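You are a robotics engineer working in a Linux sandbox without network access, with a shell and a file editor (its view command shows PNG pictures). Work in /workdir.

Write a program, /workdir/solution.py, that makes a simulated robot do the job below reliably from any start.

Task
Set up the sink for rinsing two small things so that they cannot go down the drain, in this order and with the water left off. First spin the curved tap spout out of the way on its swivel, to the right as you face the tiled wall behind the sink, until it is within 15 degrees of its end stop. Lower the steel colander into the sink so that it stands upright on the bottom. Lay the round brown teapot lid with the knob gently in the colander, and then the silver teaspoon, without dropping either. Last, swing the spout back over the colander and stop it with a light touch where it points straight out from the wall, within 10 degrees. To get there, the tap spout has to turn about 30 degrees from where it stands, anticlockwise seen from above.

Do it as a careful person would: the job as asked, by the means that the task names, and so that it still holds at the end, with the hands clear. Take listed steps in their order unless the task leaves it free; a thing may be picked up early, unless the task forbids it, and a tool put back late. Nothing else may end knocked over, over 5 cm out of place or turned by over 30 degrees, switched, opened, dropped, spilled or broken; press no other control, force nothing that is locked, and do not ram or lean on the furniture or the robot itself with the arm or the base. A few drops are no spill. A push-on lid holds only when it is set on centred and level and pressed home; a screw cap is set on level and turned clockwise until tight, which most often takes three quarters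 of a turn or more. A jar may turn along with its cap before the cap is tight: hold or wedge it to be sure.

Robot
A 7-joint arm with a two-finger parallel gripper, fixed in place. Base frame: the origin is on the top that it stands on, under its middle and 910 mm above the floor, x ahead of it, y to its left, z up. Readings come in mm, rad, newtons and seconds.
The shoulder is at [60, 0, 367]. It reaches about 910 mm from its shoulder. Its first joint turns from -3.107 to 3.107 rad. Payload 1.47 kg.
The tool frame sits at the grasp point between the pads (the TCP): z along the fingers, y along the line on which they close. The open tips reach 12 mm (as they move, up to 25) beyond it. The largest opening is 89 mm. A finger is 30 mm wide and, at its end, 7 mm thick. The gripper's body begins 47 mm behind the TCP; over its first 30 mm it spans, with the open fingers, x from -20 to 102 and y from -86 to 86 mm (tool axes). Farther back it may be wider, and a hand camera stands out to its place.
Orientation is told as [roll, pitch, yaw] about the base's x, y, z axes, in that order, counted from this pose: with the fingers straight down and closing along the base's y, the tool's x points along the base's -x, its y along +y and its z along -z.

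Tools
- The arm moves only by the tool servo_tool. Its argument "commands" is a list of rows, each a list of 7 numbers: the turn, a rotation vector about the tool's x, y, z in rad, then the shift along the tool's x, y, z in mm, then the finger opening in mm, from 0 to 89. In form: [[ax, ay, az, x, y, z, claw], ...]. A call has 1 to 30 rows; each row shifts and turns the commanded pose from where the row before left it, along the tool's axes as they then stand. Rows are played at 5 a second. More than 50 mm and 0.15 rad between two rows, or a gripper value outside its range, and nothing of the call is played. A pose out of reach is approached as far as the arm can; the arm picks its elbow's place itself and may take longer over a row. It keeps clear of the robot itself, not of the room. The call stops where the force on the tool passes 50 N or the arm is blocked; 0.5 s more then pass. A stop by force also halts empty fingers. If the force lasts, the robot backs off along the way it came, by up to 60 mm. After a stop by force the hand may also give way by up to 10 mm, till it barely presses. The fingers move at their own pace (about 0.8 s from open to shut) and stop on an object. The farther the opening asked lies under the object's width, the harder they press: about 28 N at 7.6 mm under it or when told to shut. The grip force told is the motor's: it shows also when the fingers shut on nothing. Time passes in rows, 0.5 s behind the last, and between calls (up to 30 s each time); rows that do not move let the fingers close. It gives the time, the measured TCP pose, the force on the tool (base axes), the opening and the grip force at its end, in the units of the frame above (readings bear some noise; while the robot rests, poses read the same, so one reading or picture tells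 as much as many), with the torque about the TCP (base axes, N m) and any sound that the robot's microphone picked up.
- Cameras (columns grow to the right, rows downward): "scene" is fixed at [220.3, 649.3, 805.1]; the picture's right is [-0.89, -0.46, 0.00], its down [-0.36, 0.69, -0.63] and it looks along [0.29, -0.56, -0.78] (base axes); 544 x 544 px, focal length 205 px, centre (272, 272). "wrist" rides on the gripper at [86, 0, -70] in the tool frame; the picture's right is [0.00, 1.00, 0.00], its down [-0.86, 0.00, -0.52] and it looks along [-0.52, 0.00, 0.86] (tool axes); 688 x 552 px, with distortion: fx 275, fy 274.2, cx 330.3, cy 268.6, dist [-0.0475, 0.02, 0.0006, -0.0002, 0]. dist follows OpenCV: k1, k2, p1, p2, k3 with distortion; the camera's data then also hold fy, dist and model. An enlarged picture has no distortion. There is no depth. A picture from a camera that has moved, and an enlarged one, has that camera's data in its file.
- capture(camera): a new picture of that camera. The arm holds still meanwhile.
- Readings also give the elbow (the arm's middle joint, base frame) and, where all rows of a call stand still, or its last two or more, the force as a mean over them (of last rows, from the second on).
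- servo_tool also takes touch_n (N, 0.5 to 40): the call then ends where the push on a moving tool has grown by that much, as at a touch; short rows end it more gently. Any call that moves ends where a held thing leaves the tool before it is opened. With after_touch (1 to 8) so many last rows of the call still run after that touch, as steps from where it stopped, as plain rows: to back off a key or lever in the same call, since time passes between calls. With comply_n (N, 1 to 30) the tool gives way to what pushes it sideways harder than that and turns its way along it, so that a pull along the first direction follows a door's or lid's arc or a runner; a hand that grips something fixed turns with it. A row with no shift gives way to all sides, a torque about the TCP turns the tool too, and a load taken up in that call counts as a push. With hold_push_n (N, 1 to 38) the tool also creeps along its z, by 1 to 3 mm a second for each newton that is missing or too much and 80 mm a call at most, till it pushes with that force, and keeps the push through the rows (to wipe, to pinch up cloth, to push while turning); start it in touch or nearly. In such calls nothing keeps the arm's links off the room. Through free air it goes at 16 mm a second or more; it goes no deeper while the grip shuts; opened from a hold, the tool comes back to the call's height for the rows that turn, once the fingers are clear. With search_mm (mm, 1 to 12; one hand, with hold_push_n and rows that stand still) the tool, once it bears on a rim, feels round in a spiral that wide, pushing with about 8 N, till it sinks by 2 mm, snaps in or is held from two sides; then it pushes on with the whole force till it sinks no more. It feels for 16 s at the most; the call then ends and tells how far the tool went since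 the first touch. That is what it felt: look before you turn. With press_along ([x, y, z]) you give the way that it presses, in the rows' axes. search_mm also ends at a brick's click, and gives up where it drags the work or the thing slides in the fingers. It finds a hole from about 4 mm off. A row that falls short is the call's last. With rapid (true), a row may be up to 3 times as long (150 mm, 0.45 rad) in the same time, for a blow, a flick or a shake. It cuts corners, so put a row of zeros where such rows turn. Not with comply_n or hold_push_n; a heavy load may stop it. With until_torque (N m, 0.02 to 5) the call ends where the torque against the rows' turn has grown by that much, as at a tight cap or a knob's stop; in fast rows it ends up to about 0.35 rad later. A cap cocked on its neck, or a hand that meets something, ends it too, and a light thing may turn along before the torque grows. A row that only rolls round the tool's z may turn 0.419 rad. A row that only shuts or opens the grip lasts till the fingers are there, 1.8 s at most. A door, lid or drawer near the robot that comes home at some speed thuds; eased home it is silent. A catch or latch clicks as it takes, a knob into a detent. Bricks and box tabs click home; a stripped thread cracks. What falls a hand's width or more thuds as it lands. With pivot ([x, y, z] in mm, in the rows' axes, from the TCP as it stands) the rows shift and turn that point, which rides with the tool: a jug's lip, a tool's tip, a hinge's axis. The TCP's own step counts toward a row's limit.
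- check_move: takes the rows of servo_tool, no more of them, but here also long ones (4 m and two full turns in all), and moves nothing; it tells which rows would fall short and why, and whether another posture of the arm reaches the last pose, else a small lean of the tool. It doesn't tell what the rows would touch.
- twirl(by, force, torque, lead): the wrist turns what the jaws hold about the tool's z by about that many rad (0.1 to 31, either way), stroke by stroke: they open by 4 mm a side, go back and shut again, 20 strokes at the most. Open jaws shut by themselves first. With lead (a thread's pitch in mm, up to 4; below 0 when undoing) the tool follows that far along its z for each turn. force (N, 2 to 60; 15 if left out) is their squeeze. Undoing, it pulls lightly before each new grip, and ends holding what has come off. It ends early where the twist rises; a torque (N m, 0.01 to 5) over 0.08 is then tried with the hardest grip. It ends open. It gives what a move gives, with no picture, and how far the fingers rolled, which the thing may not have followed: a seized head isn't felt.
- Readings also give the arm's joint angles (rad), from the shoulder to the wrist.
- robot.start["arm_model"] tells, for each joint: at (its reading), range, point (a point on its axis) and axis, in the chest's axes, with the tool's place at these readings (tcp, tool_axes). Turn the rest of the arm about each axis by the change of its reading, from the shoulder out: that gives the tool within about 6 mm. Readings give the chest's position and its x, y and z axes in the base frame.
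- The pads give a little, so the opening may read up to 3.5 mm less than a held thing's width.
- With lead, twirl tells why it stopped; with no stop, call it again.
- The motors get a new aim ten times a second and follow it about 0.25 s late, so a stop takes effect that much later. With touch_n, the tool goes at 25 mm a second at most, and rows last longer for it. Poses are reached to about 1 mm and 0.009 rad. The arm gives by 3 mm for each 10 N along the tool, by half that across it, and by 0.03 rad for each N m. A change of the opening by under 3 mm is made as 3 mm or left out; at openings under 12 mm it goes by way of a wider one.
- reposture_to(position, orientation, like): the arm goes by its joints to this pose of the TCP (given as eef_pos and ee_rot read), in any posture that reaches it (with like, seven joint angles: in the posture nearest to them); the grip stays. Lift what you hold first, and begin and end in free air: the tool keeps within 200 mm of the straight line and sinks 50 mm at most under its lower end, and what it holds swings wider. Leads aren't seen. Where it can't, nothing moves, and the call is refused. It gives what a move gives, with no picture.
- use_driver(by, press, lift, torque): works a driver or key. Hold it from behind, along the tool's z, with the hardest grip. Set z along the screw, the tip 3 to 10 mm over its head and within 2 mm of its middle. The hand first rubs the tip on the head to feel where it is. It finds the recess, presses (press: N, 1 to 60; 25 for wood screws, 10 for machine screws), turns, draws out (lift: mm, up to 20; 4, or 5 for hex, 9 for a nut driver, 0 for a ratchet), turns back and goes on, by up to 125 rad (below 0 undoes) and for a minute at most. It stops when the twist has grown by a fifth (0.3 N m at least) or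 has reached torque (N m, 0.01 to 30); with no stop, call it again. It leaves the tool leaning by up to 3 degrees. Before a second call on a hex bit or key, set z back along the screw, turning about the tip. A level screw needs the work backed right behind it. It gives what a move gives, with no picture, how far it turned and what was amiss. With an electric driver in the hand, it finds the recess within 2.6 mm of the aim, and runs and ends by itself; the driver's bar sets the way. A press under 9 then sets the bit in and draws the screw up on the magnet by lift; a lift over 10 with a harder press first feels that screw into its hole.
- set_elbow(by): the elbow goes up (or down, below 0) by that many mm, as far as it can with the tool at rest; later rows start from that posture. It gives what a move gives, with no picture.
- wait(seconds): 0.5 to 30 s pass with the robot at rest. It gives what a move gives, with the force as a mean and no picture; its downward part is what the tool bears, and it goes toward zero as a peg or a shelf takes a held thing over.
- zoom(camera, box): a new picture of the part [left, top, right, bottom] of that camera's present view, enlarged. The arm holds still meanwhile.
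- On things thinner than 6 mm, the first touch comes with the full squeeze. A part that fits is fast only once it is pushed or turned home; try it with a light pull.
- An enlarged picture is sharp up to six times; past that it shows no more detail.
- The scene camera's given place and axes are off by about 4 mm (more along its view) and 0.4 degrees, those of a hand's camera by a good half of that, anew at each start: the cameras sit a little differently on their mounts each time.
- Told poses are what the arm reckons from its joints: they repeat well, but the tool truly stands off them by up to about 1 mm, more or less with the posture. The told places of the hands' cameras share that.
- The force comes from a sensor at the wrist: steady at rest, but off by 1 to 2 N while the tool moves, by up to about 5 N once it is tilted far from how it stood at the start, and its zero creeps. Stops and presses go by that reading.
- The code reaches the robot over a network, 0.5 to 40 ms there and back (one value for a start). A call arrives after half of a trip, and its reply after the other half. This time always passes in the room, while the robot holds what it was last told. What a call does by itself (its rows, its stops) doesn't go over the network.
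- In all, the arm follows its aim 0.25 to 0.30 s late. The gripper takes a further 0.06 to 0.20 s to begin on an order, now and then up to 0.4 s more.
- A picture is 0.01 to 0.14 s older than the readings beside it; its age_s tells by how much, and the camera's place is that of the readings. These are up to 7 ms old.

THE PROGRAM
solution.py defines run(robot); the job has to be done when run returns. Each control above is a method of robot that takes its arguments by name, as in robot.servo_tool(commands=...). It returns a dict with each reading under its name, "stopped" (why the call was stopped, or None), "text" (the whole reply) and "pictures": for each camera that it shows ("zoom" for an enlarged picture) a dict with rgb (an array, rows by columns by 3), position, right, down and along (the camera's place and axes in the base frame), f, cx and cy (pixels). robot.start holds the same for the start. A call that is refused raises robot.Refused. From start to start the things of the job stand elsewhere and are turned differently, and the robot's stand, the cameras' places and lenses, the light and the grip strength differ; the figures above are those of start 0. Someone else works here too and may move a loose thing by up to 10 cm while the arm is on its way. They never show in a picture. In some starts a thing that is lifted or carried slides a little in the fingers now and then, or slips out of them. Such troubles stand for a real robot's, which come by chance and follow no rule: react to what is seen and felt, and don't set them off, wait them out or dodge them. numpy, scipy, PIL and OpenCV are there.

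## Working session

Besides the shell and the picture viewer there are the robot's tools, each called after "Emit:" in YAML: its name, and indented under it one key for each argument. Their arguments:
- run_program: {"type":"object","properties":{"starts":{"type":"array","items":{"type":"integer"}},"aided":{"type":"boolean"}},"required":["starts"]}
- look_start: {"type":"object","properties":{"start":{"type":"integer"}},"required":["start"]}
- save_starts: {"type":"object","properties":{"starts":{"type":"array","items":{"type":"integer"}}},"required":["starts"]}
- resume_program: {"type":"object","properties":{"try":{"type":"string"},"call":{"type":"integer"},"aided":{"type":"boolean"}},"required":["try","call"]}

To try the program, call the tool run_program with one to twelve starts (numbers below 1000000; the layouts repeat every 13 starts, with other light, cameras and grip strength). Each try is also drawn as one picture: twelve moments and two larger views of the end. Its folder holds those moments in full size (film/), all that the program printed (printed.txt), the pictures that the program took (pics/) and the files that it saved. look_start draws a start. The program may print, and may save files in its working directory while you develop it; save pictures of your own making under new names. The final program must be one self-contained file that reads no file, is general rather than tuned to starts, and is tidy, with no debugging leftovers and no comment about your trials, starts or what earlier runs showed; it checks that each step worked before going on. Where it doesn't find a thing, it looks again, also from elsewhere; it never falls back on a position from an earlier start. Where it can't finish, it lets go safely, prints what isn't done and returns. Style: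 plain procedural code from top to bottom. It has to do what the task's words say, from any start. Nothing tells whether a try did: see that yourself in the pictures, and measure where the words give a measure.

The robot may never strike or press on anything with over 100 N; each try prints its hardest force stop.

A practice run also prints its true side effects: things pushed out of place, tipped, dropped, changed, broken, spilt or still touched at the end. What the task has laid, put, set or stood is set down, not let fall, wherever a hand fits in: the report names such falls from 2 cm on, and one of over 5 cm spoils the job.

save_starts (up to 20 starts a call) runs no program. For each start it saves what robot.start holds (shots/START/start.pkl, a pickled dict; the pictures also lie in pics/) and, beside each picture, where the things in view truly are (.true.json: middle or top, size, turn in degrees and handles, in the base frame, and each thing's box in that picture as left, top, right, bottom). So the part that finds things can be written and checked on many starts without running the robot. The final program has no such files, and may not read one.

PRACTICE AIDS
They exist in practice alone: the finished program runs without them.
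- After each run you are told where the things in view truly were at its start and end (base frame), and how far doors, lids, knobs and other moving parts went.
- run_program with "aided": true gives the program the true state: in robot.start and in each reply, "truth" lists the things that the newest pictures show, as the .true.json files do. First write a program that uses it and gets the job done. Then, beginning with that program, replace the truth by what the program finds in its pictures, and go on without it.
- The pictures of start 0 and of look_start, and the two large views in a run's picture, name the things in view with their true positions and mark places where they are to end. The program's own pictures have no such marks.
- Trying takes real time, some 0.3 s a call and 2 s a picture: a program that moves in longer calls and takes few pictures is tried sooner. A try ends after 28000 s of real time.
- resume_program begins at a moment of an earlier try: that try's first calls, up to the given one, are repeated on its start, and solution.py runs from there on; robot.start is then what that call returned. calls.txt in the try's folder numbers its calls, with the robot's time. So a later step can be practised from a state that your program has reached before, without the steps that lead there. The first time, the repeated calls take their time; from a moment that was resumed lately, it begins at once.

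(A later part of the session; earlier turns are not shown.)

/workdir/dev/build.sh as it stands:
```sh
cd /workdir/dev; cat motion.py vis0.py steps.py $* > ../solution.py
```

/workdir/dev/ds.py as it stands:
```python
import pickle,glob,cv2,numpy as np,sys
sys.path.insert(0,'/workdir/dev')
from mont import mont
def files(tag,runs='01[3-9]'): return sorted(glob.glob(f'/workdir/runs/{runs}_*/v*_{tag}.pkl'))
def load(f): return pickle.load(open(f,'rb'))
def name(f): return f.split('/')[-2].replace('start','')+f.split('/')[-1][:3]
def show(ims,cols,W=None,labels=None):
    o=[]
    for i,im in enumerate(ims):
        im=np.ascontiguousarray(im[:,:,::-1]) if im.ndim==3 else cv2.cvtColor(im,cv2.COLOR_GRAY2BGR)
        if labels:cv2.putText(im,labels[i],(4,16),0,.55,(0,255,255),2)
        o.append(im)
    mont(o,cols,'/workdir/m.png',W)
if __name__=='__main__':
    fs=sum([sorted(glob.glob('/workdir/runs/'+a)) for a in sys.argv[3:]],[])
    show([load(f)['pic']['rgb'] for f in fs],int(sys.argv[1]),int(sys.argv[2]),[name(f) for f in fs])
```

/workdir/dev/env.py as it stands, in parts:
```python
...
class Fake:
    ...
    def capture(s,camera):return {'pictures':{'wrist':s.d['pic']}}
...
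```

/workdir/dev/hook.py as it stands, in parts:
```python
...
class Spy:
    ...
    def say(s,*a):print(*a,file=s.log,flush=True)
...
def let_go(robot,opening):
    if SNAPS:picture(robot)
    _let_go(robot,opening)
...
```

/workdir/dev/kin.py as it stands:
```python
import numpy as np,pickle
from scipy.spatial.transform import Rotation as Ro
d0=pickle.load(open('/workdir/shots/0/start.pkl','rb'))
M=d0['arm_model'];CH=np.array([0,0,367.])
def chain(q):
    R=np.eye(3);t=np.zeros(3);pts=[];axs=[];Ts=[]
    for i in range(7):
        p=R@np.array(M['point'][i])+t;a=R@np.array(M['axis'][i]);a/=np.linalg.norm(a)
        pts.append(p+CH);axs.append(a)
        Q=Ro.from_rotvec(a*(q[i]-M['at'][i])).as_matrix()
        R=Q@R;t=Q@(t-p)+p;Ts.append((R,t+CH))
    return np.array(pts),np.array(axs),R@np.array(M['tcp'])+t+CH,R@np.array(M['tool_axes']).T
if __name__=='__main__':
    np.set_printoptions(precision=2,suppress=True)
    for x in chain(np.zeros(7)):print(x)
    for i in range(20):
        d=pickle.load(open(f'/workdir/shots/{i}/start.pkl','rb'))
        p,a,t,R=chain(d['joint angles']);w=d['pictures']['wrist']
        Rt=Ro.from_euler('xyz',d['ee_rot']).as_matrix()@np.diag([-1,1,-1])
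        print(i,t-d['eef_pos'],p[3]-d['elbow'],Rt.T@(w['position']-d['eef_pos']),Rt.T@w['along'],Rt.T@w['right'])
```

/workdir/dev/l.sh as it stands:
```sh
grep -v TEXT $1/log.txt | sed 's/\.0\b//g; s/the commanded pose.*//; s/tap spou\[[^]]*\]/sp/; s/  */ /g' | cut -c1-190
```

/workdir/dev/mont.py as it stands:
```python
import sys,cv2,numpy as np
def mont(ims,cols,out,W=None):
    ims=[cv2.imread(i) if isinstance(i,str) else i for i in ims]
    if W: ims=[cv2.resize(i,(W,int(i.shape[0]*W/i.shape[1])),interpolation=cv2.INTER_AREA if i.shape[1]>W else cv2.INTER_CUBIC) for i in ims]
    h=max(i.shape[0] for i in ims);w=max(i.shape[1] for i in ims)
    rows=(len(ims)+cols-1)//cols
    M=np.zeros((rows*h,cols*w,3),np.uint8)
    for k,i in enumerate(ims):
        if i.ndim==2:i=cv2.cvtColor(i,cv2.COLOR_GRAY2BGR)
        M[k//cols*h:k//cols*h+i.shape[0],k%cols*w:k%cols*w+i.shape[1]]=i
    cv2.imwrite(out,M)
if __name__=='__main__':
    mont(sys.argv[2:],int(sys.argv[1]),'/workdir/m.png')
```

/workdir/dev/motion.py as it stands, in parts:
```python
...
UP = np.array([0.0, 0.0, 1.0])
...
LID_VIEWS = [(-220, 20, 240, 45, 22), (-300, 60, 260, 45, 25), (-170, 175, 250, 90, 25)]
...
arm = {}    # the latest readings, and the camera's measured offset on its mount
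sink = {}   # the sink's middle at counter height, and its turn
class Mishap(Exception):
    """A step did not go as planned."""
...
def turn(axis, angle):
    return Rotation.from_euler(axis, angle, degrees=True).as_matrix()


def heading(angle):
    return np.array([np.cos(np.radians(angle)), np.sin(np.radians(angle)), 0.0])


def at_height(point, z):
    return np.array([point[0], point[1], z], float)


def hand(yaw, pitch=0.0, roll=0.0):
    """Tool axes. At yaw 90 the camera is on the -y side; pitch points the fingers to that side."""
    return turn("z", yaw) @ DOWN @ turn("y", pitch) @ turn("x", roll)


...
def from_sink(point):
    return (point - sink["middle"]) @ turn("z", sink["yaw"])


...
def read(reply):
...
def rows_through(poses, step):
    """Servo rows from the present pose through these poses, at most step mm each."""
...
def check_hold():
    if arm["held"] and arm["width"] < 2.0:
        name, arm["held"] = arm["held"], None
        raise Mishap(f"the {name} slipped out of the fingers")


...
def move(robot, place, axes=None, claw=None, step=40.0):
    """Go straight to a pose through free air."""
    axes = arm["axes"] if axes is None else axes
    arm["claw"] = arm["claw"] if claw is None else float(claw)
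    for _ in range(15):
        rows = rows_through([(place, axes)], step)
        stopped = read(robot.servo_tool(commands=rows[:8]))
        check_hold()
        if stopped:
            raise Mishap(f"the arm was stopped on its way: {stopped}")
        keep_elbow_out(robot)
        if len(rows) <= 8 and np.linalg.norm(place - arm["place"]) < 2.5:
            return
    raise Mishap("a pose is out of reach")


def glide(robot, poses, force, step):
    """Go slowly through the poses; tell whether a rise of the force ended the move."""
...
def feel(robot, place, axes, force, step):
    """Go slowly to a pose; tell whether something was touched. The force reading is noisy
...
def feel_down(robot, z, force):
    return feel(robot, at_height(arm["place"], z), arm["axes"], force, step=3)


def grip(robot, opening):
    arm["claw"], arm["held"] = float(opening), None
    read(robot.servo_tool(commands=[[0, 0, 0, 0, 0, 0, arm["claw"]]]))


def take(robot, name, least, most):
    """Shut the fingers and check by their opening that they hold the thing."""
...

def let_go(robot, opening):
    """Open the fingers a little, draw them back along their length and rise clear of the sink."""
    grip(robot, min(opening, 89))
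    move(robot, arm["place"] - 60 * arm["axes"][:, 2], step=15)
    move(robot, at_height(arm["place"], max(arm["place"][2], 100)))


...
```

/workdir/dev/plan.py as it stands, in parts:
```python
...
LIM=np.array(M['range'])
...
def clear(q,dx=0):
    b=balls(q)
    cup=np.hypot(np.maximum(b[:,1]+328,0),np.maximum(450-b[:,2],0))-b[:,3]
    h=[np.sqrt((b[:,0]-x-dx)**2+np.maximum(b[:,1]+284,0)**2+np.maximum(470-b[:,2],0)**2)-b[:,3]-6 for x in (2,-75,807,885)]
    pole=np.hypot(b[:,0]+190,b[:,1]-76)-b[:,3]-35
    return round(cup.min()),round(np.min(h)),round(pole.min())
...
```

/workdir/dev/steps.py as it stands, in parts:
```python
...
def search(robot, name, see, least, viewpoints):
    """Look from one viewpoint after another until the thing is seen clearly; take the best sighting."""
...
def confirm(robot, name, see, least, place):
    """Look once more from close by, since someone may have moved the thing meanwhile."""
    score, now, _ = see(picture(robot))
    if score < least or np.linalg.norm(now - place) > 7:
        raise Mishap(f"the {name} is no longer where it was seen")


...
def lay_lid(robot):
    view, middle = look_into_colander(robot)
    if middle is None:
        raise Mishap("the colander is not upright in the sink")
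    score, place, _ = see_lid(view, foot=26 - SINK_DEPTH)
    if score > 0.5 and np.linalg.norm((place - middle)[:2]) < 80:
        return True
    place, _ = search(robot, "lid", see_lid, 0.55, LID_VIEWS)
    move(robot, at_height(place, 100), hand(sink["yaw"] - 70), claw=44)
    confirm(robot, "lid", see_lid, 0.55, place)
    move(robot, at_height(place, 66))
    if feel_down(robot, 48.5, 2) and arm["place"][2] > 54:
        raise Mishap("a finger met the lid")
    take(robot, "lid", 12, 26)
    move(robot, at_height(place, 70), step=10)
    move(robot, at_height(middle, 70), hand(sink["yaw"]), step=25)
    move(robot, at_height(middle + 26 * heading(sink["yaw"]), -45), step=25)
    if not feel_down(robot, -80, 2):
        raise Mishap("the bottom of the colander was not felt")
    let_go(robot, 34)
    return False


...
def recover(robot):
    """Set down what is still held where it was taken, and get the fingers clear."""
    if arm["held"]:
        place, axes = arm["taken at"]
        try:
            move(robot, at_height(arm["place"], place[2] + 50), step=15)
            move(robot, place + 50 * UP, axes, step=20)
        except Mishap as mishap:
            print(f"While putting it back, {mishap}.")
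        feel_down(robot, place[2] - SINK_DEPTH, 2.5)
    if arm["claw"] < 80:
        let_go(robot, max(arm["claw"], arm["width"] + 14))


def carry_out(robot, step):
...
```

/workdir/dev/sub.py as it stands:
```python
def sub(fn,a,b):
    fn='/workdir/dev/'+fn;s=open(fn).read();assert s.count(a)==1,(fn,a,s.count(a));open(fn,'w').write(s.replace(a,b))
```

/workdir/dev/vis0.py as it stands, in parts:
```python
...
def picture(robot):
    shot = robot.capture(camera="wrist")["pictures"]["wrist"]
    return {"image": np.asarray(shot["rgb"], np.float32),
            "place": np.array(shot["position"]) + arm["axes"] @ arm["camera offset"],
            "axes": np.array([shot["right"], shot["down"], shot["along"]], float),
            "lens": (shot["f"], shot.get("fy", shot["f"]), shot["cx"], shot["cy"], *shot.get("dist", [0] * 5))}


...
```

```bash
cd /workdir/dev; cat > t36.py <<'E'
from ds import *
T={}
for f in glob.glob('/workdir/runs/021_*/v0*.pkl')+glob.glob('/workdir/runs/017_start156/v*.pkl'):
    for k,o in load(f)['truth'].items():T.setdefault(k,o)
for k,o in T.items():
    if -150<o['centre'][0]<420 and o['centre'][2]>-10 and o['centre'][2]<300:print(k,o['centre'],o['size'],o.get('yaw'))
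from plan import *
print(LIM)
E
python3 t36.py; python3 ds.py 2 688 '018_start11/v1[12]*' '017_start154/v12*' '017_start154/v11*'
```

```text
colander [20.0, -360.0, 63.0] [300.0, 236.0, 125.0] -180.0
teapot lid [237.0, -381.0, 20.0] [86.0, 86.0, 40.0] -4.0
teaspoon [220.0, -230.0, 7.0] [140.0, 29.0, 14.0] -90.0Traceback (most recent call last):
  File "/workdir/dev/t36.py", line 6, in <module>
    if -150<o['centre'][0]<420 and o['centre'][2]>-10 and o['centre'][2]<300:print(k,o['centre'],o['size'],o.get('yaw'))
                                                                                                 ~^^^^^^^^
KeyError: 'size'
```

View /workdir/m.png

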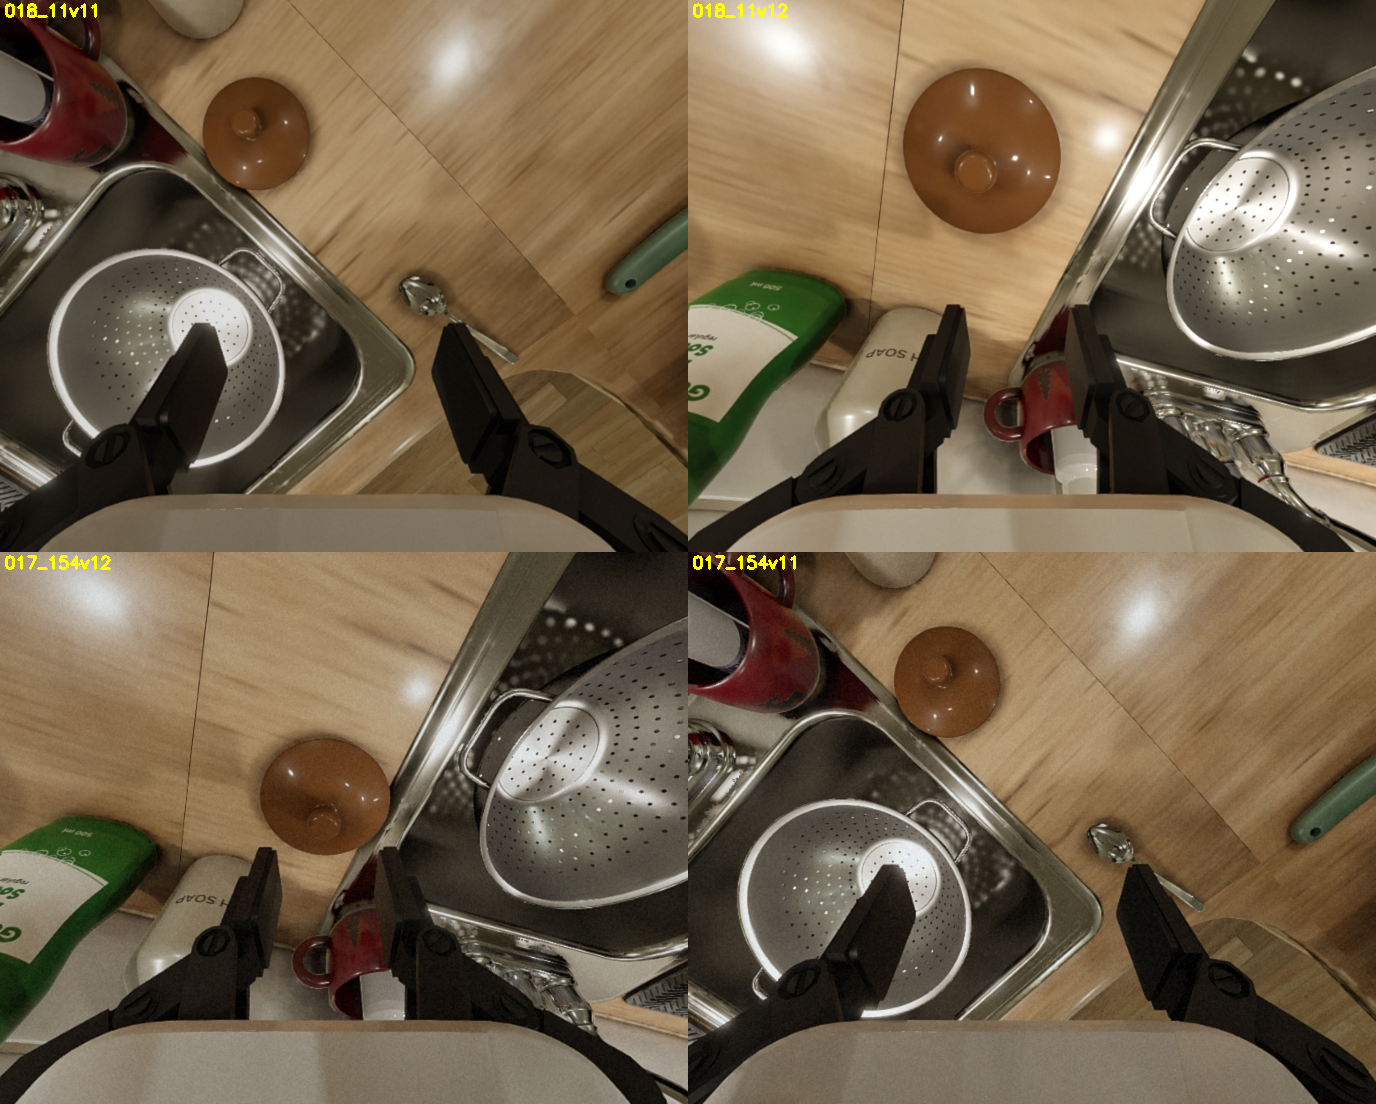

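```bash
cd /workdir/dev; sed -i "s/o\['size'\]/o.get('size'),o.get('foot_top_z')/" t36.py; python3 t36.py; grep -h -A12 '"soap pump"' ../shots/*/pics/*.true.json ../shots/*/*.true.json 2>/dev/null | tr -d ' \n' | head -c 600
```

```text
colander [20.0, -360.0, 63.0] [300.0, 236.0, 125.0] [0.0, 125.0] -180.0
teapot lid [237.0, -381.0, 20.0] [86.0, 86.0, 40.0] [0.0, 40.0] -4.0
teaspoon [220.0, -230.0, 7.0] [140.0, 29.0, 14.0] [0.0, 14.0] -90.0
soap pump [192.0, -571.0, 146.0] None None None
dish brush [-10.0, -185.0, 20.0] [250.0, 50.0, 39.0] [0.0, 39.0] -174.0
dish soap [95.0, -575.0, 113.0] [78.0, 50.0, 225.0] [0.0, 225.0] -172.0
soap dispenser [192.0, -588.0, 62.0] [72.0, 72.0, 124.0] [0.0, 124.0] -180.0
tumbler [-50.0, -530.0, 46.0] [80.0, 78.0, 92.0] [0.0, 92.0] -180.0
spray cap [331.0, -594.0, 100.0] [29.0, 29.0, 26.0] [87.0, 113.0] 180.0
small pump spray [331.0, -594.0, 52.0] [36.0, 36.0, 85.0] [10.0, 95.0] 180.0
red moose mug [313.0, -591.0, 35.0] [113.0, 83.0, 63.0] [4.0, 67.0] -180.0
{"time_s":0.0,"things":[{"name":"tapspout","centre":[464.0,-558.0,161.0],"handles":[[458.0,-545.0,203.0]],"moves":"turns","axis":[0.0,0.0,1.0],"pivot":[482.0,-596.0,55.0],"now":25.0,"shut_open":[8.0,60.0],"box":[150,239,169,266]},{"name":"colander","centre":[20.0,-360.0,63.0],"size":[300.0,236.0,125.0],"yaw":-180.0,"tilt":0,"foot_top_z":[0.0,125.0],"handles":[[-127.0,-360.0,121.0],[167.0,-360.0,121.0]],"box":[231,241,281,281]},{"name":"sink","top":[473.0,-405.0,-138.0],"size":[240.0,220.0],"yaw":-180.0},{"name":"teapotlid","centre":[238.0,-443.0,20.0],"size":[86.0,86.0,40.0],"yaw":-106.0,"tiltTraceback (most recent call last):
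  File "/workdir/dev/t36.py", line 6, in <module>
    if -150<o['centre'][0]<420 and o['centre'][2]>-10 and o['centre'][2]<300:print(k,o['centre'],o.get('size'),o.get('foot_top_z'),o.get('yaw'))
            ~^^^^^^^^^^
KeyError: 'centre'
```

```bash
cd /workdir/dev; cat > stage2.py <<'E'


SNAPS=False
def swing_elbow_out(robot):pass
def stage_lid(robot,t):
    place,_=search(robot,"lid",see_lid,0.55,LID_VIEWS)
    move(robot,at_height(place,100),hand(sink["yaw"]-70),claw=44);confirm(robot,"lid",see_lid,0.55,place)
    move(robot,at_height(place,66));feel_down(robot,48.5,2);take(robot,"lid",12,26);move(robot,at_height(place,60),step=10)
    move(robot,at_height((t[0],t[1]+40),60),step=20)
    _spy.say('TOWARD',t);print(t,'touch',glide(robot,[(at_height((t[0],t[1]),54),arm["axes"])],4,3),arm["place"]);picture(robot)
    feel_down(robot,40,2);grip(robot,44);print(' open',arm["force"],'touch up',glide(robot,[(arm["place"]+60*UP,arm["axes"])],4,4));let_go(robot,44);return True
def _run(robot):
    arm.update({"claw": 89.0, "held": None, "camera offset": np.zeros(3)});read(robot.start)
    carry_out(robot,find_sink)
    for t in [(195,-505),(130,-500),(235,-512)]:carry_out(robot,lambda r:stage_lid(r,t))
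    for x,y in [(190,-190),(170,-180),(150,-170),(130,-200),(120,-240),(130,-160)]:
        for yaw in (0,90,150):
            move(robot,np.array([250,-260,100.]),hand(yaw),claw=24)
            rows=rows_through([(np.array([x,y,85.]),hand(yaw)),(np.array([x,y,25.]),hand(yaw))],45)
            print(x,y,yaw,robot.check_move(commands=rows)['text'][:170].replace('\n',' '))
E
cd ..; sh dev/build.sh hook.py stage2.py; grep -n "lid-colander" runs/017_start156/log.txt | cut -c1-40; sed -i "s/if -150<o\['centre'\]/if 'centre' in o and -150<o['centre']/" dev/t36.py; (cd dev; python3 t36.py | tail -7)
```

```text
61:51  SNAP 10 lid-colander spout 55.8/ 
89:73  SNAP 14 lid-colander spout 55.8/ 
[[-3.05  3.05]
 [-2.02  2.06]
 [-3.05  3.05]
 [-0.05  3.16]
 [-3.05  3.05]
 [-1.66  3.11]
 [-3.05  3.05]]
```

Emit:
resume_program:
  try: "017_start156"
  call: 51
  aided: true

```text
start 156: the program crashed; ended at 109 s after 25 calls; force stops 0; side effects: crockery door1 is still touched; picture: runs/022_start156/film.png
truly, at the start (base frame, mm): tap spout middle [464.0, -558.0, 161.0], turned to 25.0 degrees (shut 8.0, open 60.0); colander middle [20.0, -360.0, 63.0], turned -180.0 degrees; sink top [473.0, -405.0, -138.0], turned -180.0 degrees; teapot lid middle [225.0, -430.0, 20.0], turned -180.0 degrees; teaspoon middle [223.0, -259.0, 7.0], turned -99.0 degrees
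truly, at the end (base frame, mm): tap spout middle [447.0, -572.0, 161.0], turned to 55.8 degrees (shut 8.0, open 60.0); colander middle [466.0, -404.0, -75.0], turned 178.0 degrees; sink top [473.0, -405.0, -138.0], turned -180.0 degrees; teapot lid middle [195.0, -484.0, 20.0], turned -177.0 degrees; teaspoon middle [223.0, -259.0, 7.0], turned -99.0 degrees; soap pump middle [190.0, -572.0, 146.0], slid to -0.0 (shut 0.0, open 14.0); soap dispenser middle [191.0, -589.0, 62.0], turned -177.0 degrees; dish soap middle [95.0, -575.0, 113.0], turned -172.0 degrees; spray cap middle [331.0, -594.0, 100.0], turned 180.0 degrees; small pump spray middle [331.0, -594.0, 52.0], turned 180.0 degrees; red moose mug middle [313.0, -591.0, 35.0], turned -180.0 degrees; cold tap handle middle [424.0, -597.0, 56.0], turned to -0.0 degrees (shut 0.0, open 75.0); tumbler middle [-50.0, -530.0, 46.0], turned -180.0 degrees; hot tap handle middle [540.0, -596.0, 56.0], turned to 0.0 degrees (shut 0.0, open 75.0); kettle lid middle [-237.0, -507.0, 215.0], turned to -0.0 degrees (shut 0.0, open 82.0)
truly, parts that move: tap spout turns from 8 (shut) to 60 (open) degrees: 25 at the start, 25 to 55.8 on the way, 55.8 at the end; cold tap handle turns from 0 (shut) to 75 (open) degrees: -0 at the start, -0 to -0 on the way, -0 at the end; hot tap handle turns from 0 (shut) to 75 (open) degrees: 0 at the start, 0 to 0 on the way, 0 at the end; soap pump slides from 0 (shut) to 14 (open) mm: -0 at the start, -0 to -0 on the way, -0 at the end; kettle lid turns from 0 (shut) to 82 (open) degrees: -0 at the start, -0 to -0 on the way, -0 at the end; top drawer slides from 0 (shut) to 595 (open) mm: 0 at the start, 0 to 0 on the way, 0 at the end
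                                  ~~~~~~~~~^^^^^
  File "solution.py", line 649, in stage_lid
    feel_down(robot,40,2);grip(robot,44);print(' open',arm["force"],'touch up',glide(robot,[(arm["place"]+60*UP,arm["axes"])],4,4));let_go(robot,44);return True
                                                                                                                                    ~~~~~~^^^^^^^^^^
  File "solution.py", line 632, in let_go
    _let_go(robot,opening)
    ~~~~~~~^^^^^^^^^^^^^^^
  File "solution.py", line 165, in let_go
    move(robot, arm["place"] - 60 * arm["axes"][:, 2], step=15)
    ~~~~^^^^^^^^^^^^^^^^^^^^^^^^^^^^^^^^^^^^^^^^^^^^^^^^^^^^^^^
  File "solution.py", line 114, in move
    raise Mishap(f"the arm was stopped on its way: {stopped}")
<run_path>.Mishap: the arm was stopped on its way: stopped in row 5: the arm was blocked (forearm on something outside); the commanded pose is now the measured one

During handling of the above exception, another exception occurred:

Traceback (most recent call last):
  File "solution.py", line 637, in run
    _spy=Spy(robot);_run(_spy)
                    ~~~~^^^^^^
  File "solution.py", line 653, in _run
    for t in [(195,-505),(130,-500),(235,-512)]:carry_out(robot,lambda r:stage_lid(r,t))
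                                                ~~~~~~~~~^^^^^^^^^^^^^^^^^^^^^^^^^^^^^^^
  File "solution.py", line 574, in carry_out
    recover(robot)
    ~~~~~~~^^^^^^^
  File "solution.py", line 634, in recover
    _spy.say('RECOVER');picture(robot);_recover(robot)
                                       ~~~~~~~~^^^^^^^
  File "solution.py", line 564, in recover
    let_go(robot, max(arm["claw"], arm["width"] + 14))
    ~~~~~~^^^^^^^^^^^^^^^^^^^^^^^^^^^^^^^^^^^^^^^^^^^^
  File "solution.py", line 632, in let_go
    _let_go(robot,opening)
    ~~~~~~~^^^^^^^^^^^^^^^
  File "solution.py", line 165, in let_go
    move(robot, arm["place"] - 60 * arm["axes"][:, 2], step=15)
    ~~~~^^^^^^^^^^^^^^^^^^^^^^^^^^^^^^^^^^^^^^^^^^^^^^^^^^^^^^^
  File "solution.py", line 114, in move
    raise Mishap(f"the arm was stopped on its way: {stopped}")
<run_path>.Mishap: the arm was stopped on its way: stopped in row 3: the arm was blocked (forearm on something outside); the commanded pose is now the measured one
```

```bash
cd /workdir; sh dev/l.sh runs/022_start156 | tail -18 | cut -c1-170 | sed 's/spout.*t lid/lid/'; head -5 runs/022_start156/printed.txt; python3 dev/ds.py 2 688 '022_start156/v0[5-6]*'
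```

```text
TOWARD (195, -505)
15 servo 14 t 96.9 [195, -482.1, 58] el 367 q [2. 1.6 1.4 2.3] F [0, 0.4, -0.6] T [0, 0.03, -0.02] w 19.6 STOP stopped in row 8: the force on the tool changed by as much 
16 SNAP 5 <lambda>-lid lid[195, -483, 30] 180/0 spoon[223, -259, 7] -99/0
17 servo 7 t 98 [195, -482, 56.9] el 367 q [2. 1.6 1.4 2.3] F [0, 0.7, -0.9] T [-0.03, 0, -0.01] w 19.6 STOP stopped in row 3: the force on the tool changed by as much as
18 servo 6 t 99 [195, -482.4, 57.2] el 368 q [2. 1.6 1.4 2.3] F [-0.2, 1, -0.3] T [-0.07, -0.01, -0.01] w 19.6 STOP stopped in row 3: the force on the tool changed by as 
19 servo 1 t 100.2 [195, -482.2, 57.1] el 368 q [2. 1.6 1.4 2.3] F [-0.1, 0.6, -0.4] w 44.4 
 NOTE mean force: [-0.06, 0.74, -0.4]
20 servo 15 t 103.8 [195.1, -481.5, 116.6] el 395 q [2. 1.5 1.5 2.3] F [0, -0.3, 0.1] w 44.4 
21 servo 1 t 104.6 [195.2, -481.7, 116.7] el 395 q [2. 1.5 1.5 2.3] F [-0.2, -0.3, 0.2] w 44.4 
 NOTE mean force: [0, -0.29, 0.22]
22 servo 5 t 106.6 [195.9, -474.9, 162.9] el 417 q [2. 1.4 1.5 2.3] F [-0.2, -0.1, 0.3] w 44.4 STOP stopped in row 5: the arm was blocked (forearm on something outside); 
 NOTE the forearm leant on something, up to 48 N
RECOVER
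23 SNAP 6 recover lid[195, -484, 20] -177/0 spoon[223, -259, 7] -99/0
24 servo 1 t 107.9 [195.9, -474.9, 162.9] el 417 q [2. 1.4 1.5 2.3] F [-0.1, -0.3, 0.2] w 58.3 
 NOTE mean force: [-0.09, -0.27, 0.19]
25 servo 5 t 109 [197.3, -463.4, 157.6] el 422 q [2. 1.4 1.5 2.3] F [0, -0.2, 0.1] w 58.3 STOP stopped in row 3: the arm was blocked (forearm on something outside); 
 NOTE the forearm leant on something, up to 53 N
(195, -505) touch True [ 195.  -482.1   58. ]
 open [-0.1  0.6 -0.4] touch up False
Trying again, as the arm was stopped on its way: stopped in row 5: the arm was blocked (forearm on something outside); the commanded pose is now the measured one.
Traceback (most recent call last):
  File "solution.py", line 570, in carry_out
```

View /workdir/m.png

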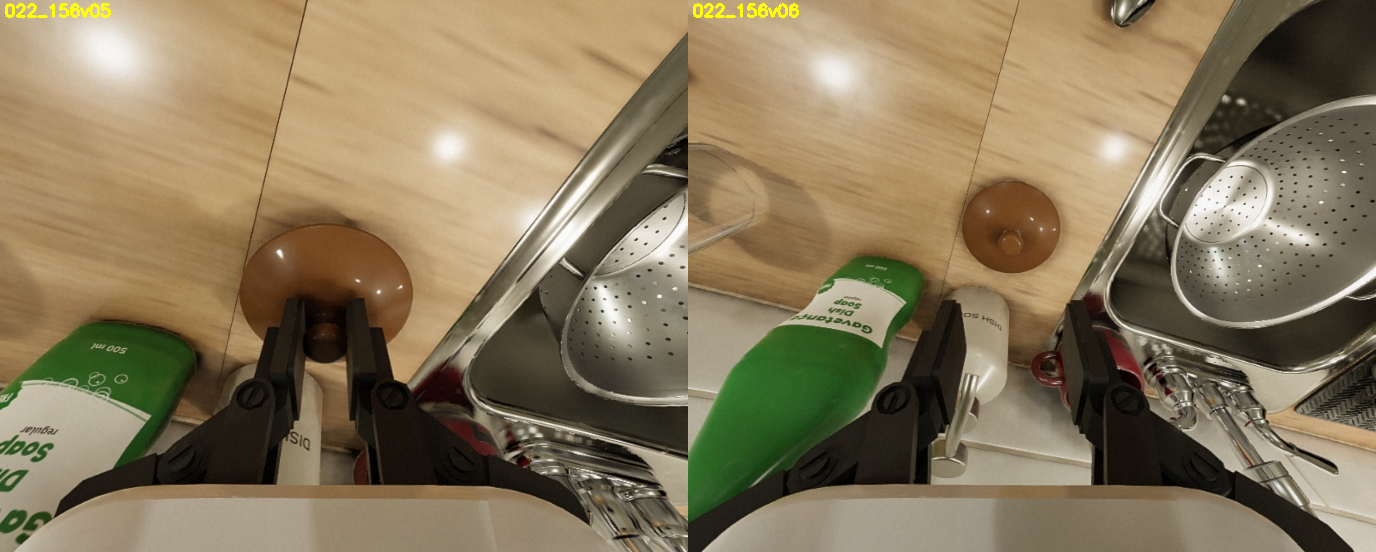

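```bash
cd /workdir/dev; python3 - <<'E'
from sub import sub
sub('motion.py','''        name, arm["held"] = arm["held"], None
''','''        name, arm["held"], arm["free at"] = arm["held"], None, (arm["place"], arm["axes"])
''')
sub('motion.py','''        if len(rows) <= 8 and np.linalg.norm(place - arm["place"]) < 2.5:
            return
''','''        if len(rows) <= 8 and np.linalg.norm(place - arm["place"]) < 2.5:
            arm["free at"] = place, axes
            return
''')
sub('motion.py','''def let_go(robot, opening):
    """Open the fingers a little, draw them back along their length and rise clear of the sink."""
    grip(robot, min(opening, 89))
    move(robot, arm["place"] - 60 * arm["axes"][:, 2], step=15)
    move(robot, at_height(arm["place"], max(arm["place"][2], 100)))
''','''def rise(robot):
    """Get above the sink and the small things, but no higher, as the wall cupboards hang low."""
    if arm["place"][2] < 95:
        move(robot, at_height(arm["place"], 100))


def let_go(robot, opening):
    """Open the fingers a little and draw them back along their length."""
    grip(robot, opening)
    move(robot, arm["place"] - 60 * arm["axes"][:, 2], step=15)
    rise(robot)
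''')
sub('steps.py','''    if arm["claw"] < 80:
        let_go(robot, max(arm["claw"], arm["width"] + 14))
''','''        let_go(robot, arm["width"] + 14)
    move(robot, *arm["free at"], step=15)
    rise(robot)
''')
sub('steps.py','''"""Set down what is still held where it was taken, and get the fingers clear."""''','''"""Set down what is still held where it was taken, and go back into free air."""''')
sub('steps.py','''        swing_elbow_out(robot)
''','''        swing_elbow_out(robot)
        arm["free at"] = arm["place"], arm["axes"]
''')
sub('steps.py','''    move(robot, at_height(place, 100), hand(sink["yaw"] - 70), claw=44)
    confirm(robot, "lid", see_lid, 0.55, place)
    move(robot, at_height(place, 66))
    if feel_down(robot, 48.5, 2) and arm["place"][2] > 54:
        raise Mishap("a finger met the lid")
    take(robot, "lid", 12, 26)
    move(robot, at_height(place, 70), step=10)
''','''    knob, axes = at_height(place, 48.5), hand(sink["yaw"] - 85)

    # Near the bottles at the wall the hand has to lean away from them; it first draws the lid out.
    out = 60 * heading(sink["yaw"] + 90)
    too_close = from_sink(place)[1] < -78
    if too_close:
        knob, axes = at_height(place + out / 15, 51.5), axes @ turn("y", -16)
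        move(robot, knob - 50 * axes[:, 2] + out, axes, claw=44)

    move(robot, knob - 50 * axes[:, 2], axes, claw=44)
    confirm(robot, "lid", see_lid, 0.55, place)
    if feel(robot, knob, axes, 2.5, step=5) and arm["place"][2] > knob[2] + 5:
        raise Mishap("a finger met the lid")
    take(robot, "lid", 12, 26)
    move(robot, knob - 20 * axes[:, 2], step=10)
    if too_close:
        move(robot, arm["place"] + out, step=15)
        feel_down(robot, knob[2] - 10, 2)
        let_go(robot, 34)
        return False

''')
E
cat > stage2.py <<'E'


SNAPS=False
def stage_lid(robot,t,lean,z):
    place,_=search(robot,"lid",see_lid,0.55,LID_VIEWS)
    axes=hand(sink["yaw"]-85,lean);knob=at_height(place,z)-lean/4*heading(90)
    move(robot,knob-50*axes[:,2],axes,claw=44);confirm(robot,"lid",see_lid,0.55,place)
    feel(robot,knob,axes,2.5,5);take(robot,"lid",12,26);move(robot,knob+4*UP,step=10)
    if lean==0:
        for x in (195,110):
            move(robot,np.array([x,-450,z+4]),step=20)
            print(x,'touch',feel(robot,np.array([x,-503,z+4]),axes,2,3),arm["place"]);picture(robot)
            move(robot,np.array([x,-450,z+4]),step=20)
    else:
        move(robot,at_height((t[0],t[1]+50),z+4),step=20)
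        _spy.say('TOWARD',t);print(t,'touch',feel(robot,at_height((t[0],t[1]+4),z+4),axes,2,3),arm["place"]);picture(robot)
    feel_down(robot,40,2);let_go(robot,34);return True
def _run(robot):
    arm.update({"claw": 89.0, "held": None, "camera offset": np.zeros(3)});read(robot.start);arm["free at"]=arm["place"],arm["axes"]
    carry_out(robot,find_sink)
    for x,y in [(190,-190),(170,-180),(150,-170),(130,-200),(120,-240),(130,-160)]:
        for yaw in (0,90,150):
            move(robot,np.array([250,-260,100.]),hand(yaw),claw=24)
            rows=rows_through([(np.array([x,y,85.]),hand(yaw)),(np.array([x,y,25.]),hand(yaw))],45)
            print(x,y,yaw,robot.check_move(commands=rows)['text'][:120].replace('\n',' '))
    carry_out(robot,lambda r:stage_lid(r,0,0,48.5))
    for t in [(195,-506),(125,-500),(235,-510)]:
        carry_out(robot,lambda r:stage_lid(r,t,-16,51.5));_spy.say('STAGED');lay_lid(robot)
    print(carry_out(robot,lay_lid))
E
cd ..; sh dev/build.sh hook.py stage2.py
```

```text
(no output)
```

Emit:
resume_program:
  try: "017_start156"
  call: 51
  aided: true

```text
start 156: the program ran to its end; ended at 398 s after 233 calls; force stops 0; side effects: none; picture: runs/023_start156/film.png
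truly, at the start (base frame, mm): tap spout middle [464.0, -558.0, 161.0], turned to 25.0 degrees (shut 8.0, open 60.0); colander middle [20.0, -360.0, 63.0], turned -180.0 degrees; sink top [473.0, -405.0, -138.0], turned -180.0 degrees; teapot lid middle [225.0, -430.0, 20.0], turned -180.0 degrees; teaspoon middle [223.0, -259.0, 7.0], turned -99.0 degrees
truly, at the end (base frame, mm): colander middle [469.0, -404.0, -75.0], turned 178.0 degrees; sink top [473.0, -405.0, -138.0], turned -180.0 degrees; teapot lid middle [488.0, -405.0, -96.0], turned -97.0 degrees; teaspoon middle [223.0, -259.0, 7.0], turned -99.0 degrees; cutlery cup middle [705.0, -515.0, 89.0], turned -180.0 degrees; red moose mug middle [313.0, -591.0, 35.0], turned -180.0 degrees; dish rack middle [802.0, -383.0, 49.0], turned -180.0 degrees; ribbed drying mat middle [809.0, -408.0, 3.0], turned -178.0 degrees; soap dispenser middle [192.0, -588.0, 62.0], turned -180.0 degrees; dish soap middle [95.0, -575.0, 113.0], turned -172.0 degrees
truly, parts that move: tap spout turns from 8 (shut) to 60 (open) degrees: 25 at the start, 25 to 55.8 on the way, 55.8 at the end; cold tap handle turns from 0 (shut) to 75 (open) degrees: -0 at the start, -0 to -0 on the way, -0 at the end; hot tap handle turns from 0 (shut) to 75 (open) degrees: 0 at the start, 0 to 0 on the way, 0 at the end; top drawer slides from 0 (shut) to 595 (open) mm: 0 at the start, 0 to 0 on the way, 0 at the end; soap pump slides from 0 (shut) to 14 (open) mm: -0 at the start, -0 to -0 on the way, -0 at the end
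190 -190 0 every row is in reach
190 -190 90 every row is in reach
190 -190 150 every row is in reach
170 -180 0 every row is in reach
170 -180 90 every row is in reach
170 -180 150 every row is in reach
150 -170 0 would fall short: row 6 (row 6: the arm would meet the robot's body; short by 30.0 mm and 0.0 rad; no clear posture reac
150 -170 90 every row is in reach
150 -170 150 every row is in reach
130 -200 0 every row is in reach
130 -200 90 every row is in reach
130 -200 150 every row is in reach
120 -240 0 every row is in reach
120 -240 90 every row is in reach
120 -240 150 every row is in reach
130 -160 0 would fall short: row 4, 5, 6 (row 4: the arm would meet the robot's body; short by 10.0 mm and 0.0 rad; no clear postur
130 -160 90 would fall short: row 4 (row 4: the arm would meet the robot's body; short by 10.0 mm and 0.0 rad; another posture of th
130 -160 150 would fall short: row 4 (row 4: the arm would meet the robot's body; short by 29.0 mm and 0.0 rad; no clear posture reac
195 touch True [ 194.7 -455.7   53.2]
110 touch False [ 110.4 -503.2   52.1]
(195, -506) touch True [ 194.4 -493.9   56.5]
(125, -500) touch False [ 125.1 -494.8   55.2]
(235, -510) touch False [ 234.5 -505.8   54.8]
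True
```

```bash
cd /workdir; sh dev/l.sh runs/023_start156 | grep -E "SNAP|STOP|STAGED|TOWARD|RECOV|NOTE [^m]|SEE see_lid" | sed -n '4,200p' | sed 's/spout.*t lid/lid/; s/ spoon.*//; s/STOP.*/STOP/; s/ el [0-9]* q \[[^]]*\]//; s/servo [0-9]* t [0-9.]*//; s/SNAP//; s/ T \[[^]]*\]//' | cut -c1-100 | head -60
```

```text
 SEE see_lid 0.95 [224.1, -429.1, 9.5] 0
72  4 <lambda>-lid-confirm lid[225, -430, 20] -180/0
 SEE see_lid 0.96 [225, -428.4, 9.5] 0
77  [195, -454.5, 52.3] F [-0.3, 0.7, -1] w 19.6 STOP
78  [194.7, -455.7, 53.2] F [0.1, 0.7, -1.2] w 19.6 STOP
79  5 <lambda>-lid ander[466, -404, -75] 178/0 t lid[195, -457, 23] 180/0
83  6 <lambda>-lid ander[466, -404, -75] 178/0 t lid[110, -505, 22] 179/0
85  [109.8, -450.2, 50] F [0, -0.4, 0.2] w 19.6 STOP
86  [109.8, -450.2, 50] F [-0.2, 0, 0.6] w 19.6 STOP
92  7 <lambda>-lid-search ander[466, -404, -75] 178/0 t lid[110, -452, 20] 179/0
 SEE see_lid 0.55 [110.1, -450.2, 9.5] 0
94  8 <lambda>-lid-search ander[466, -404, -75] 178/0 t lid[110, -452, 20] 179/0
 SEE see_lid 0.85 [109.3, -450.4, 9.5] 0
99  9 <lambda>-lid-confirm lid[110, -452, 20] 179/0
 SEE see_lid 0.88 [109.9, -449.3, 9.5] 0
TOWARD (195, -506)
104  [194.2, -492.6, 56.6] F [-0.1, -0.3, -0.4] w 19.6 STOP
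105  [194.4, -493.9, 56.5] F [0, 0.1, 0.1] w 19.6 STOP
106  10 <lambda>-lid ander[466, -404, -75] 178/0 t lid[195, -499, 25] 179/0
107  [194.4, -493.6, 56.5] F [0, 0.7, 0.5] w 19.6 STOP
108  [194.5, -494, 56.7] F [0.3, 0.1, 1.1] w 19.6 STOP
STAGED
114  11 run-lid-colander ander[466, -404, -75] 178/0 t lid[194, -499, 20] 177/0
 SEE see_lid 0.27 [272.4, -485.2, -102.5] 0
116  12 run-lid-search ander[466, -404, -75] 178/0 t lid[194, -499, 20] 177/0
 SEE see_lid 0.94 [194, -497.8, 9.5] 0
121  13 run-lid-confirm lid[194, -499, 20] 177/0
 SEE see_lid 0.9 [194.4, -497.1, 9.5] 0
122  [194.3, -492.9, 56.2] F [0.3, 0.2, 1] w 44 STOP
123  [194.5, -493.1, 56.2] F [0.5, 0, 0.5] w 44 STOP
127  [192.9, -428.1, 56.3] F [0.2, -0.7, 0.9] w 19.6 STOP
128  [192.9, -428, 56.3] F [0.6, -0.6, 0.5] w 19.6 STOP
134  14 <lambda>-lid-search ander[466, -404, -75] 178/0 t lid[193, -434, 20] 177/0
 SEE see_lid 0.95 [192.8, -433.7, 9.5] 0
138  15 <lambda>-lid-confirm lid[193, -434, 20] 177/0
 SEE see_lid 0.93 [193.3, -432.4, 9.5] 0
TOWARD (125, -500)
144  16 <lambda>-lid ander[466, -404, -75] 178/0 t lid[125, -499, 24] 177/0
145  [124.6, -495.6, 50.9] F [0.2, -0.1, 0.6] w 19.6 STOP
146  [124.6, -495.6, 50.9] F [0.1, -0.7, 0.7] w 19.6 STOP
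STAGED
153  17 run-lid-colander ander[466, -404, -75] 178/0
 SEE see_lid 0.26 [270.7, -482.8, -102.5] 0
155  18 run-lid-search ander[466, -404, -75] 178/0 t lid[125, -499, 20] 177/0
 SEE see_lid 0.31 [328.3, -587.6, 9.5] 0
157  19 run-lid-search ander[466, -404, -75] 178/0 t lid[125, -499, 20] 177/0
 SEE see_lid 0.87 [124.1, -498.3, 9.5] 0
162  20 run-lid-confirm ander[466, -404, -75] 178/0 t lid[125, -499, 20] 177/0
 SEE see_lid 0.87 [124.6, -497.4, 9.5] 0
167  [124.1, -428.3, 51.5] F [-0.1, -0.7, 0.9] w 19.6 STOP
168  [124.2, -428.2, 51.5] F [0.1, -0.4, 1.1] w 19.6 STOP
175  21 <lambda>-lid-search ander[466, -404, -75] 178/0 t lid[124, -434, 20] 177/0
 SEE see_lid 0.93 [124.9, -433.4, 9.5] 0
179  22 <lambda>-lid-confirm lid[124, -434, 20] 177/0
 SEE see_lid 0.92 [124.3, -432.2, 9.5] 0
TOWARD (235, -510)
185  23 <lambda>-lid lid[235, -510, 23] 177/0
186  [235, -505.8, 51.4] F [0.2, -0.8, 0.3] w 19.6 STOP
187  [235, -505.7, 51.4] F [0.5, -0.1, 0.7] w 19.6 STOP
STAGED
```

```bash
cd /workdir/dev; cat > stage3.py <<'E'


SNAPS=False
def _run(robot):
    from PIL import Image
    arm.update({"claw": 89.0, "held": None, "camera offset": np.zeros(3)});read(robot.start);arm["free at"]=arm["place"],arm["axes"]
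    move(robot,np.array([330,-250,110.]),hand(0),claw=44)
    move(robot,np.array([400,-60,150.]),hand(0),claw=44)
    move(robot,np.array([380,200,330.]),hand(25,0,30),claw=44)
    for i,ax in enumerate([hand(25,0,30),hand(25,0,30)@turn('z',90),hand(25,0,30)@turn('z',-80)]):
        move(robot,arm["place"],ax)
        s=robot.capture(camera="scene")["pictures"]["scene"]
        q=(arm["place"]-110*arm["axes"][:,2]-s["position"]);z=q@s["along"]
        u,v=s["cx"]+s["f"]*(q@s["right"])/z,s["cy"]+s["f"]*(q@s["down"])/z;r=s["f"]*170/z
        robot.zoom(camera="scene",box=[int(u-r),int(v-r),int(u+r),int(v+r)])
E
cd ..; sh dev/build.sh hook.py stage3.py
```

```text
(no output)
```

Emit:
resume_program:
  try: "017_start156"
  call: 51
  aided: true

```text
start 156: the program crashed; ended at 114 s after 39 calls; force stops 0; side effects: none; picture: runs/024_start156/film.png
truly, at the start (base frame, mm): tap spout middle [464.0, -558.0, 161.0], turned to 25.0 degrees (shut 8.0, open 60.0); colander middle [20.0, -360.0, 63.0], turned -180.0 degrees; sink top [473.0, -405.0, -138.0], turned -180.0 degrees; teapot lid middle [225.0, -430.0, 20.0], turned -180.0 degrees; teaspoon middle [223.0, -259.0, 7.0], turned -99.0 degrees
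truly, at the end (base frame, mm): tap spout middle [447.0, -572.0, 161.0], turned to 55.8 degrees (shut 8.0, open 60.0); colander middle [466.0, -404.0, -75.0], turned 178.0 degrees; teapot lid middle [225.0, -430.0, 20.0], turned -180.0 degrees; teaspoon middle [223.0, -259.0, 7.0], turned -99.0 degrees
truly, parts that move: tap spout turns from 8 (shut) to 60 (open) degrees: 25 at the start, 25 to 55.8 on the way, 55.8 at the end
Traceback (most recent call last):
  File "solution.py", line 660, in run
    _spy=Spy(robot);_run(_spy)
                    ~~~~^^^^^^
  File "solution.py", line 672, in _run
    move(robot,arm["place"],ax)
    ~~~~^^^^^^^^^^^^^^^^^^^^^^^
  File "solution.py", line 119, in move
    raise Mishap("a pose is out of reach")
<run_path>.Mishap: a pose is out of reach
```

```bash
cd /workdir; python3 dev/ds.py 2 640 '024_start156/v0*' '023_start156/v05*' '023_start156/v10*'
```

```text
(no output)
```

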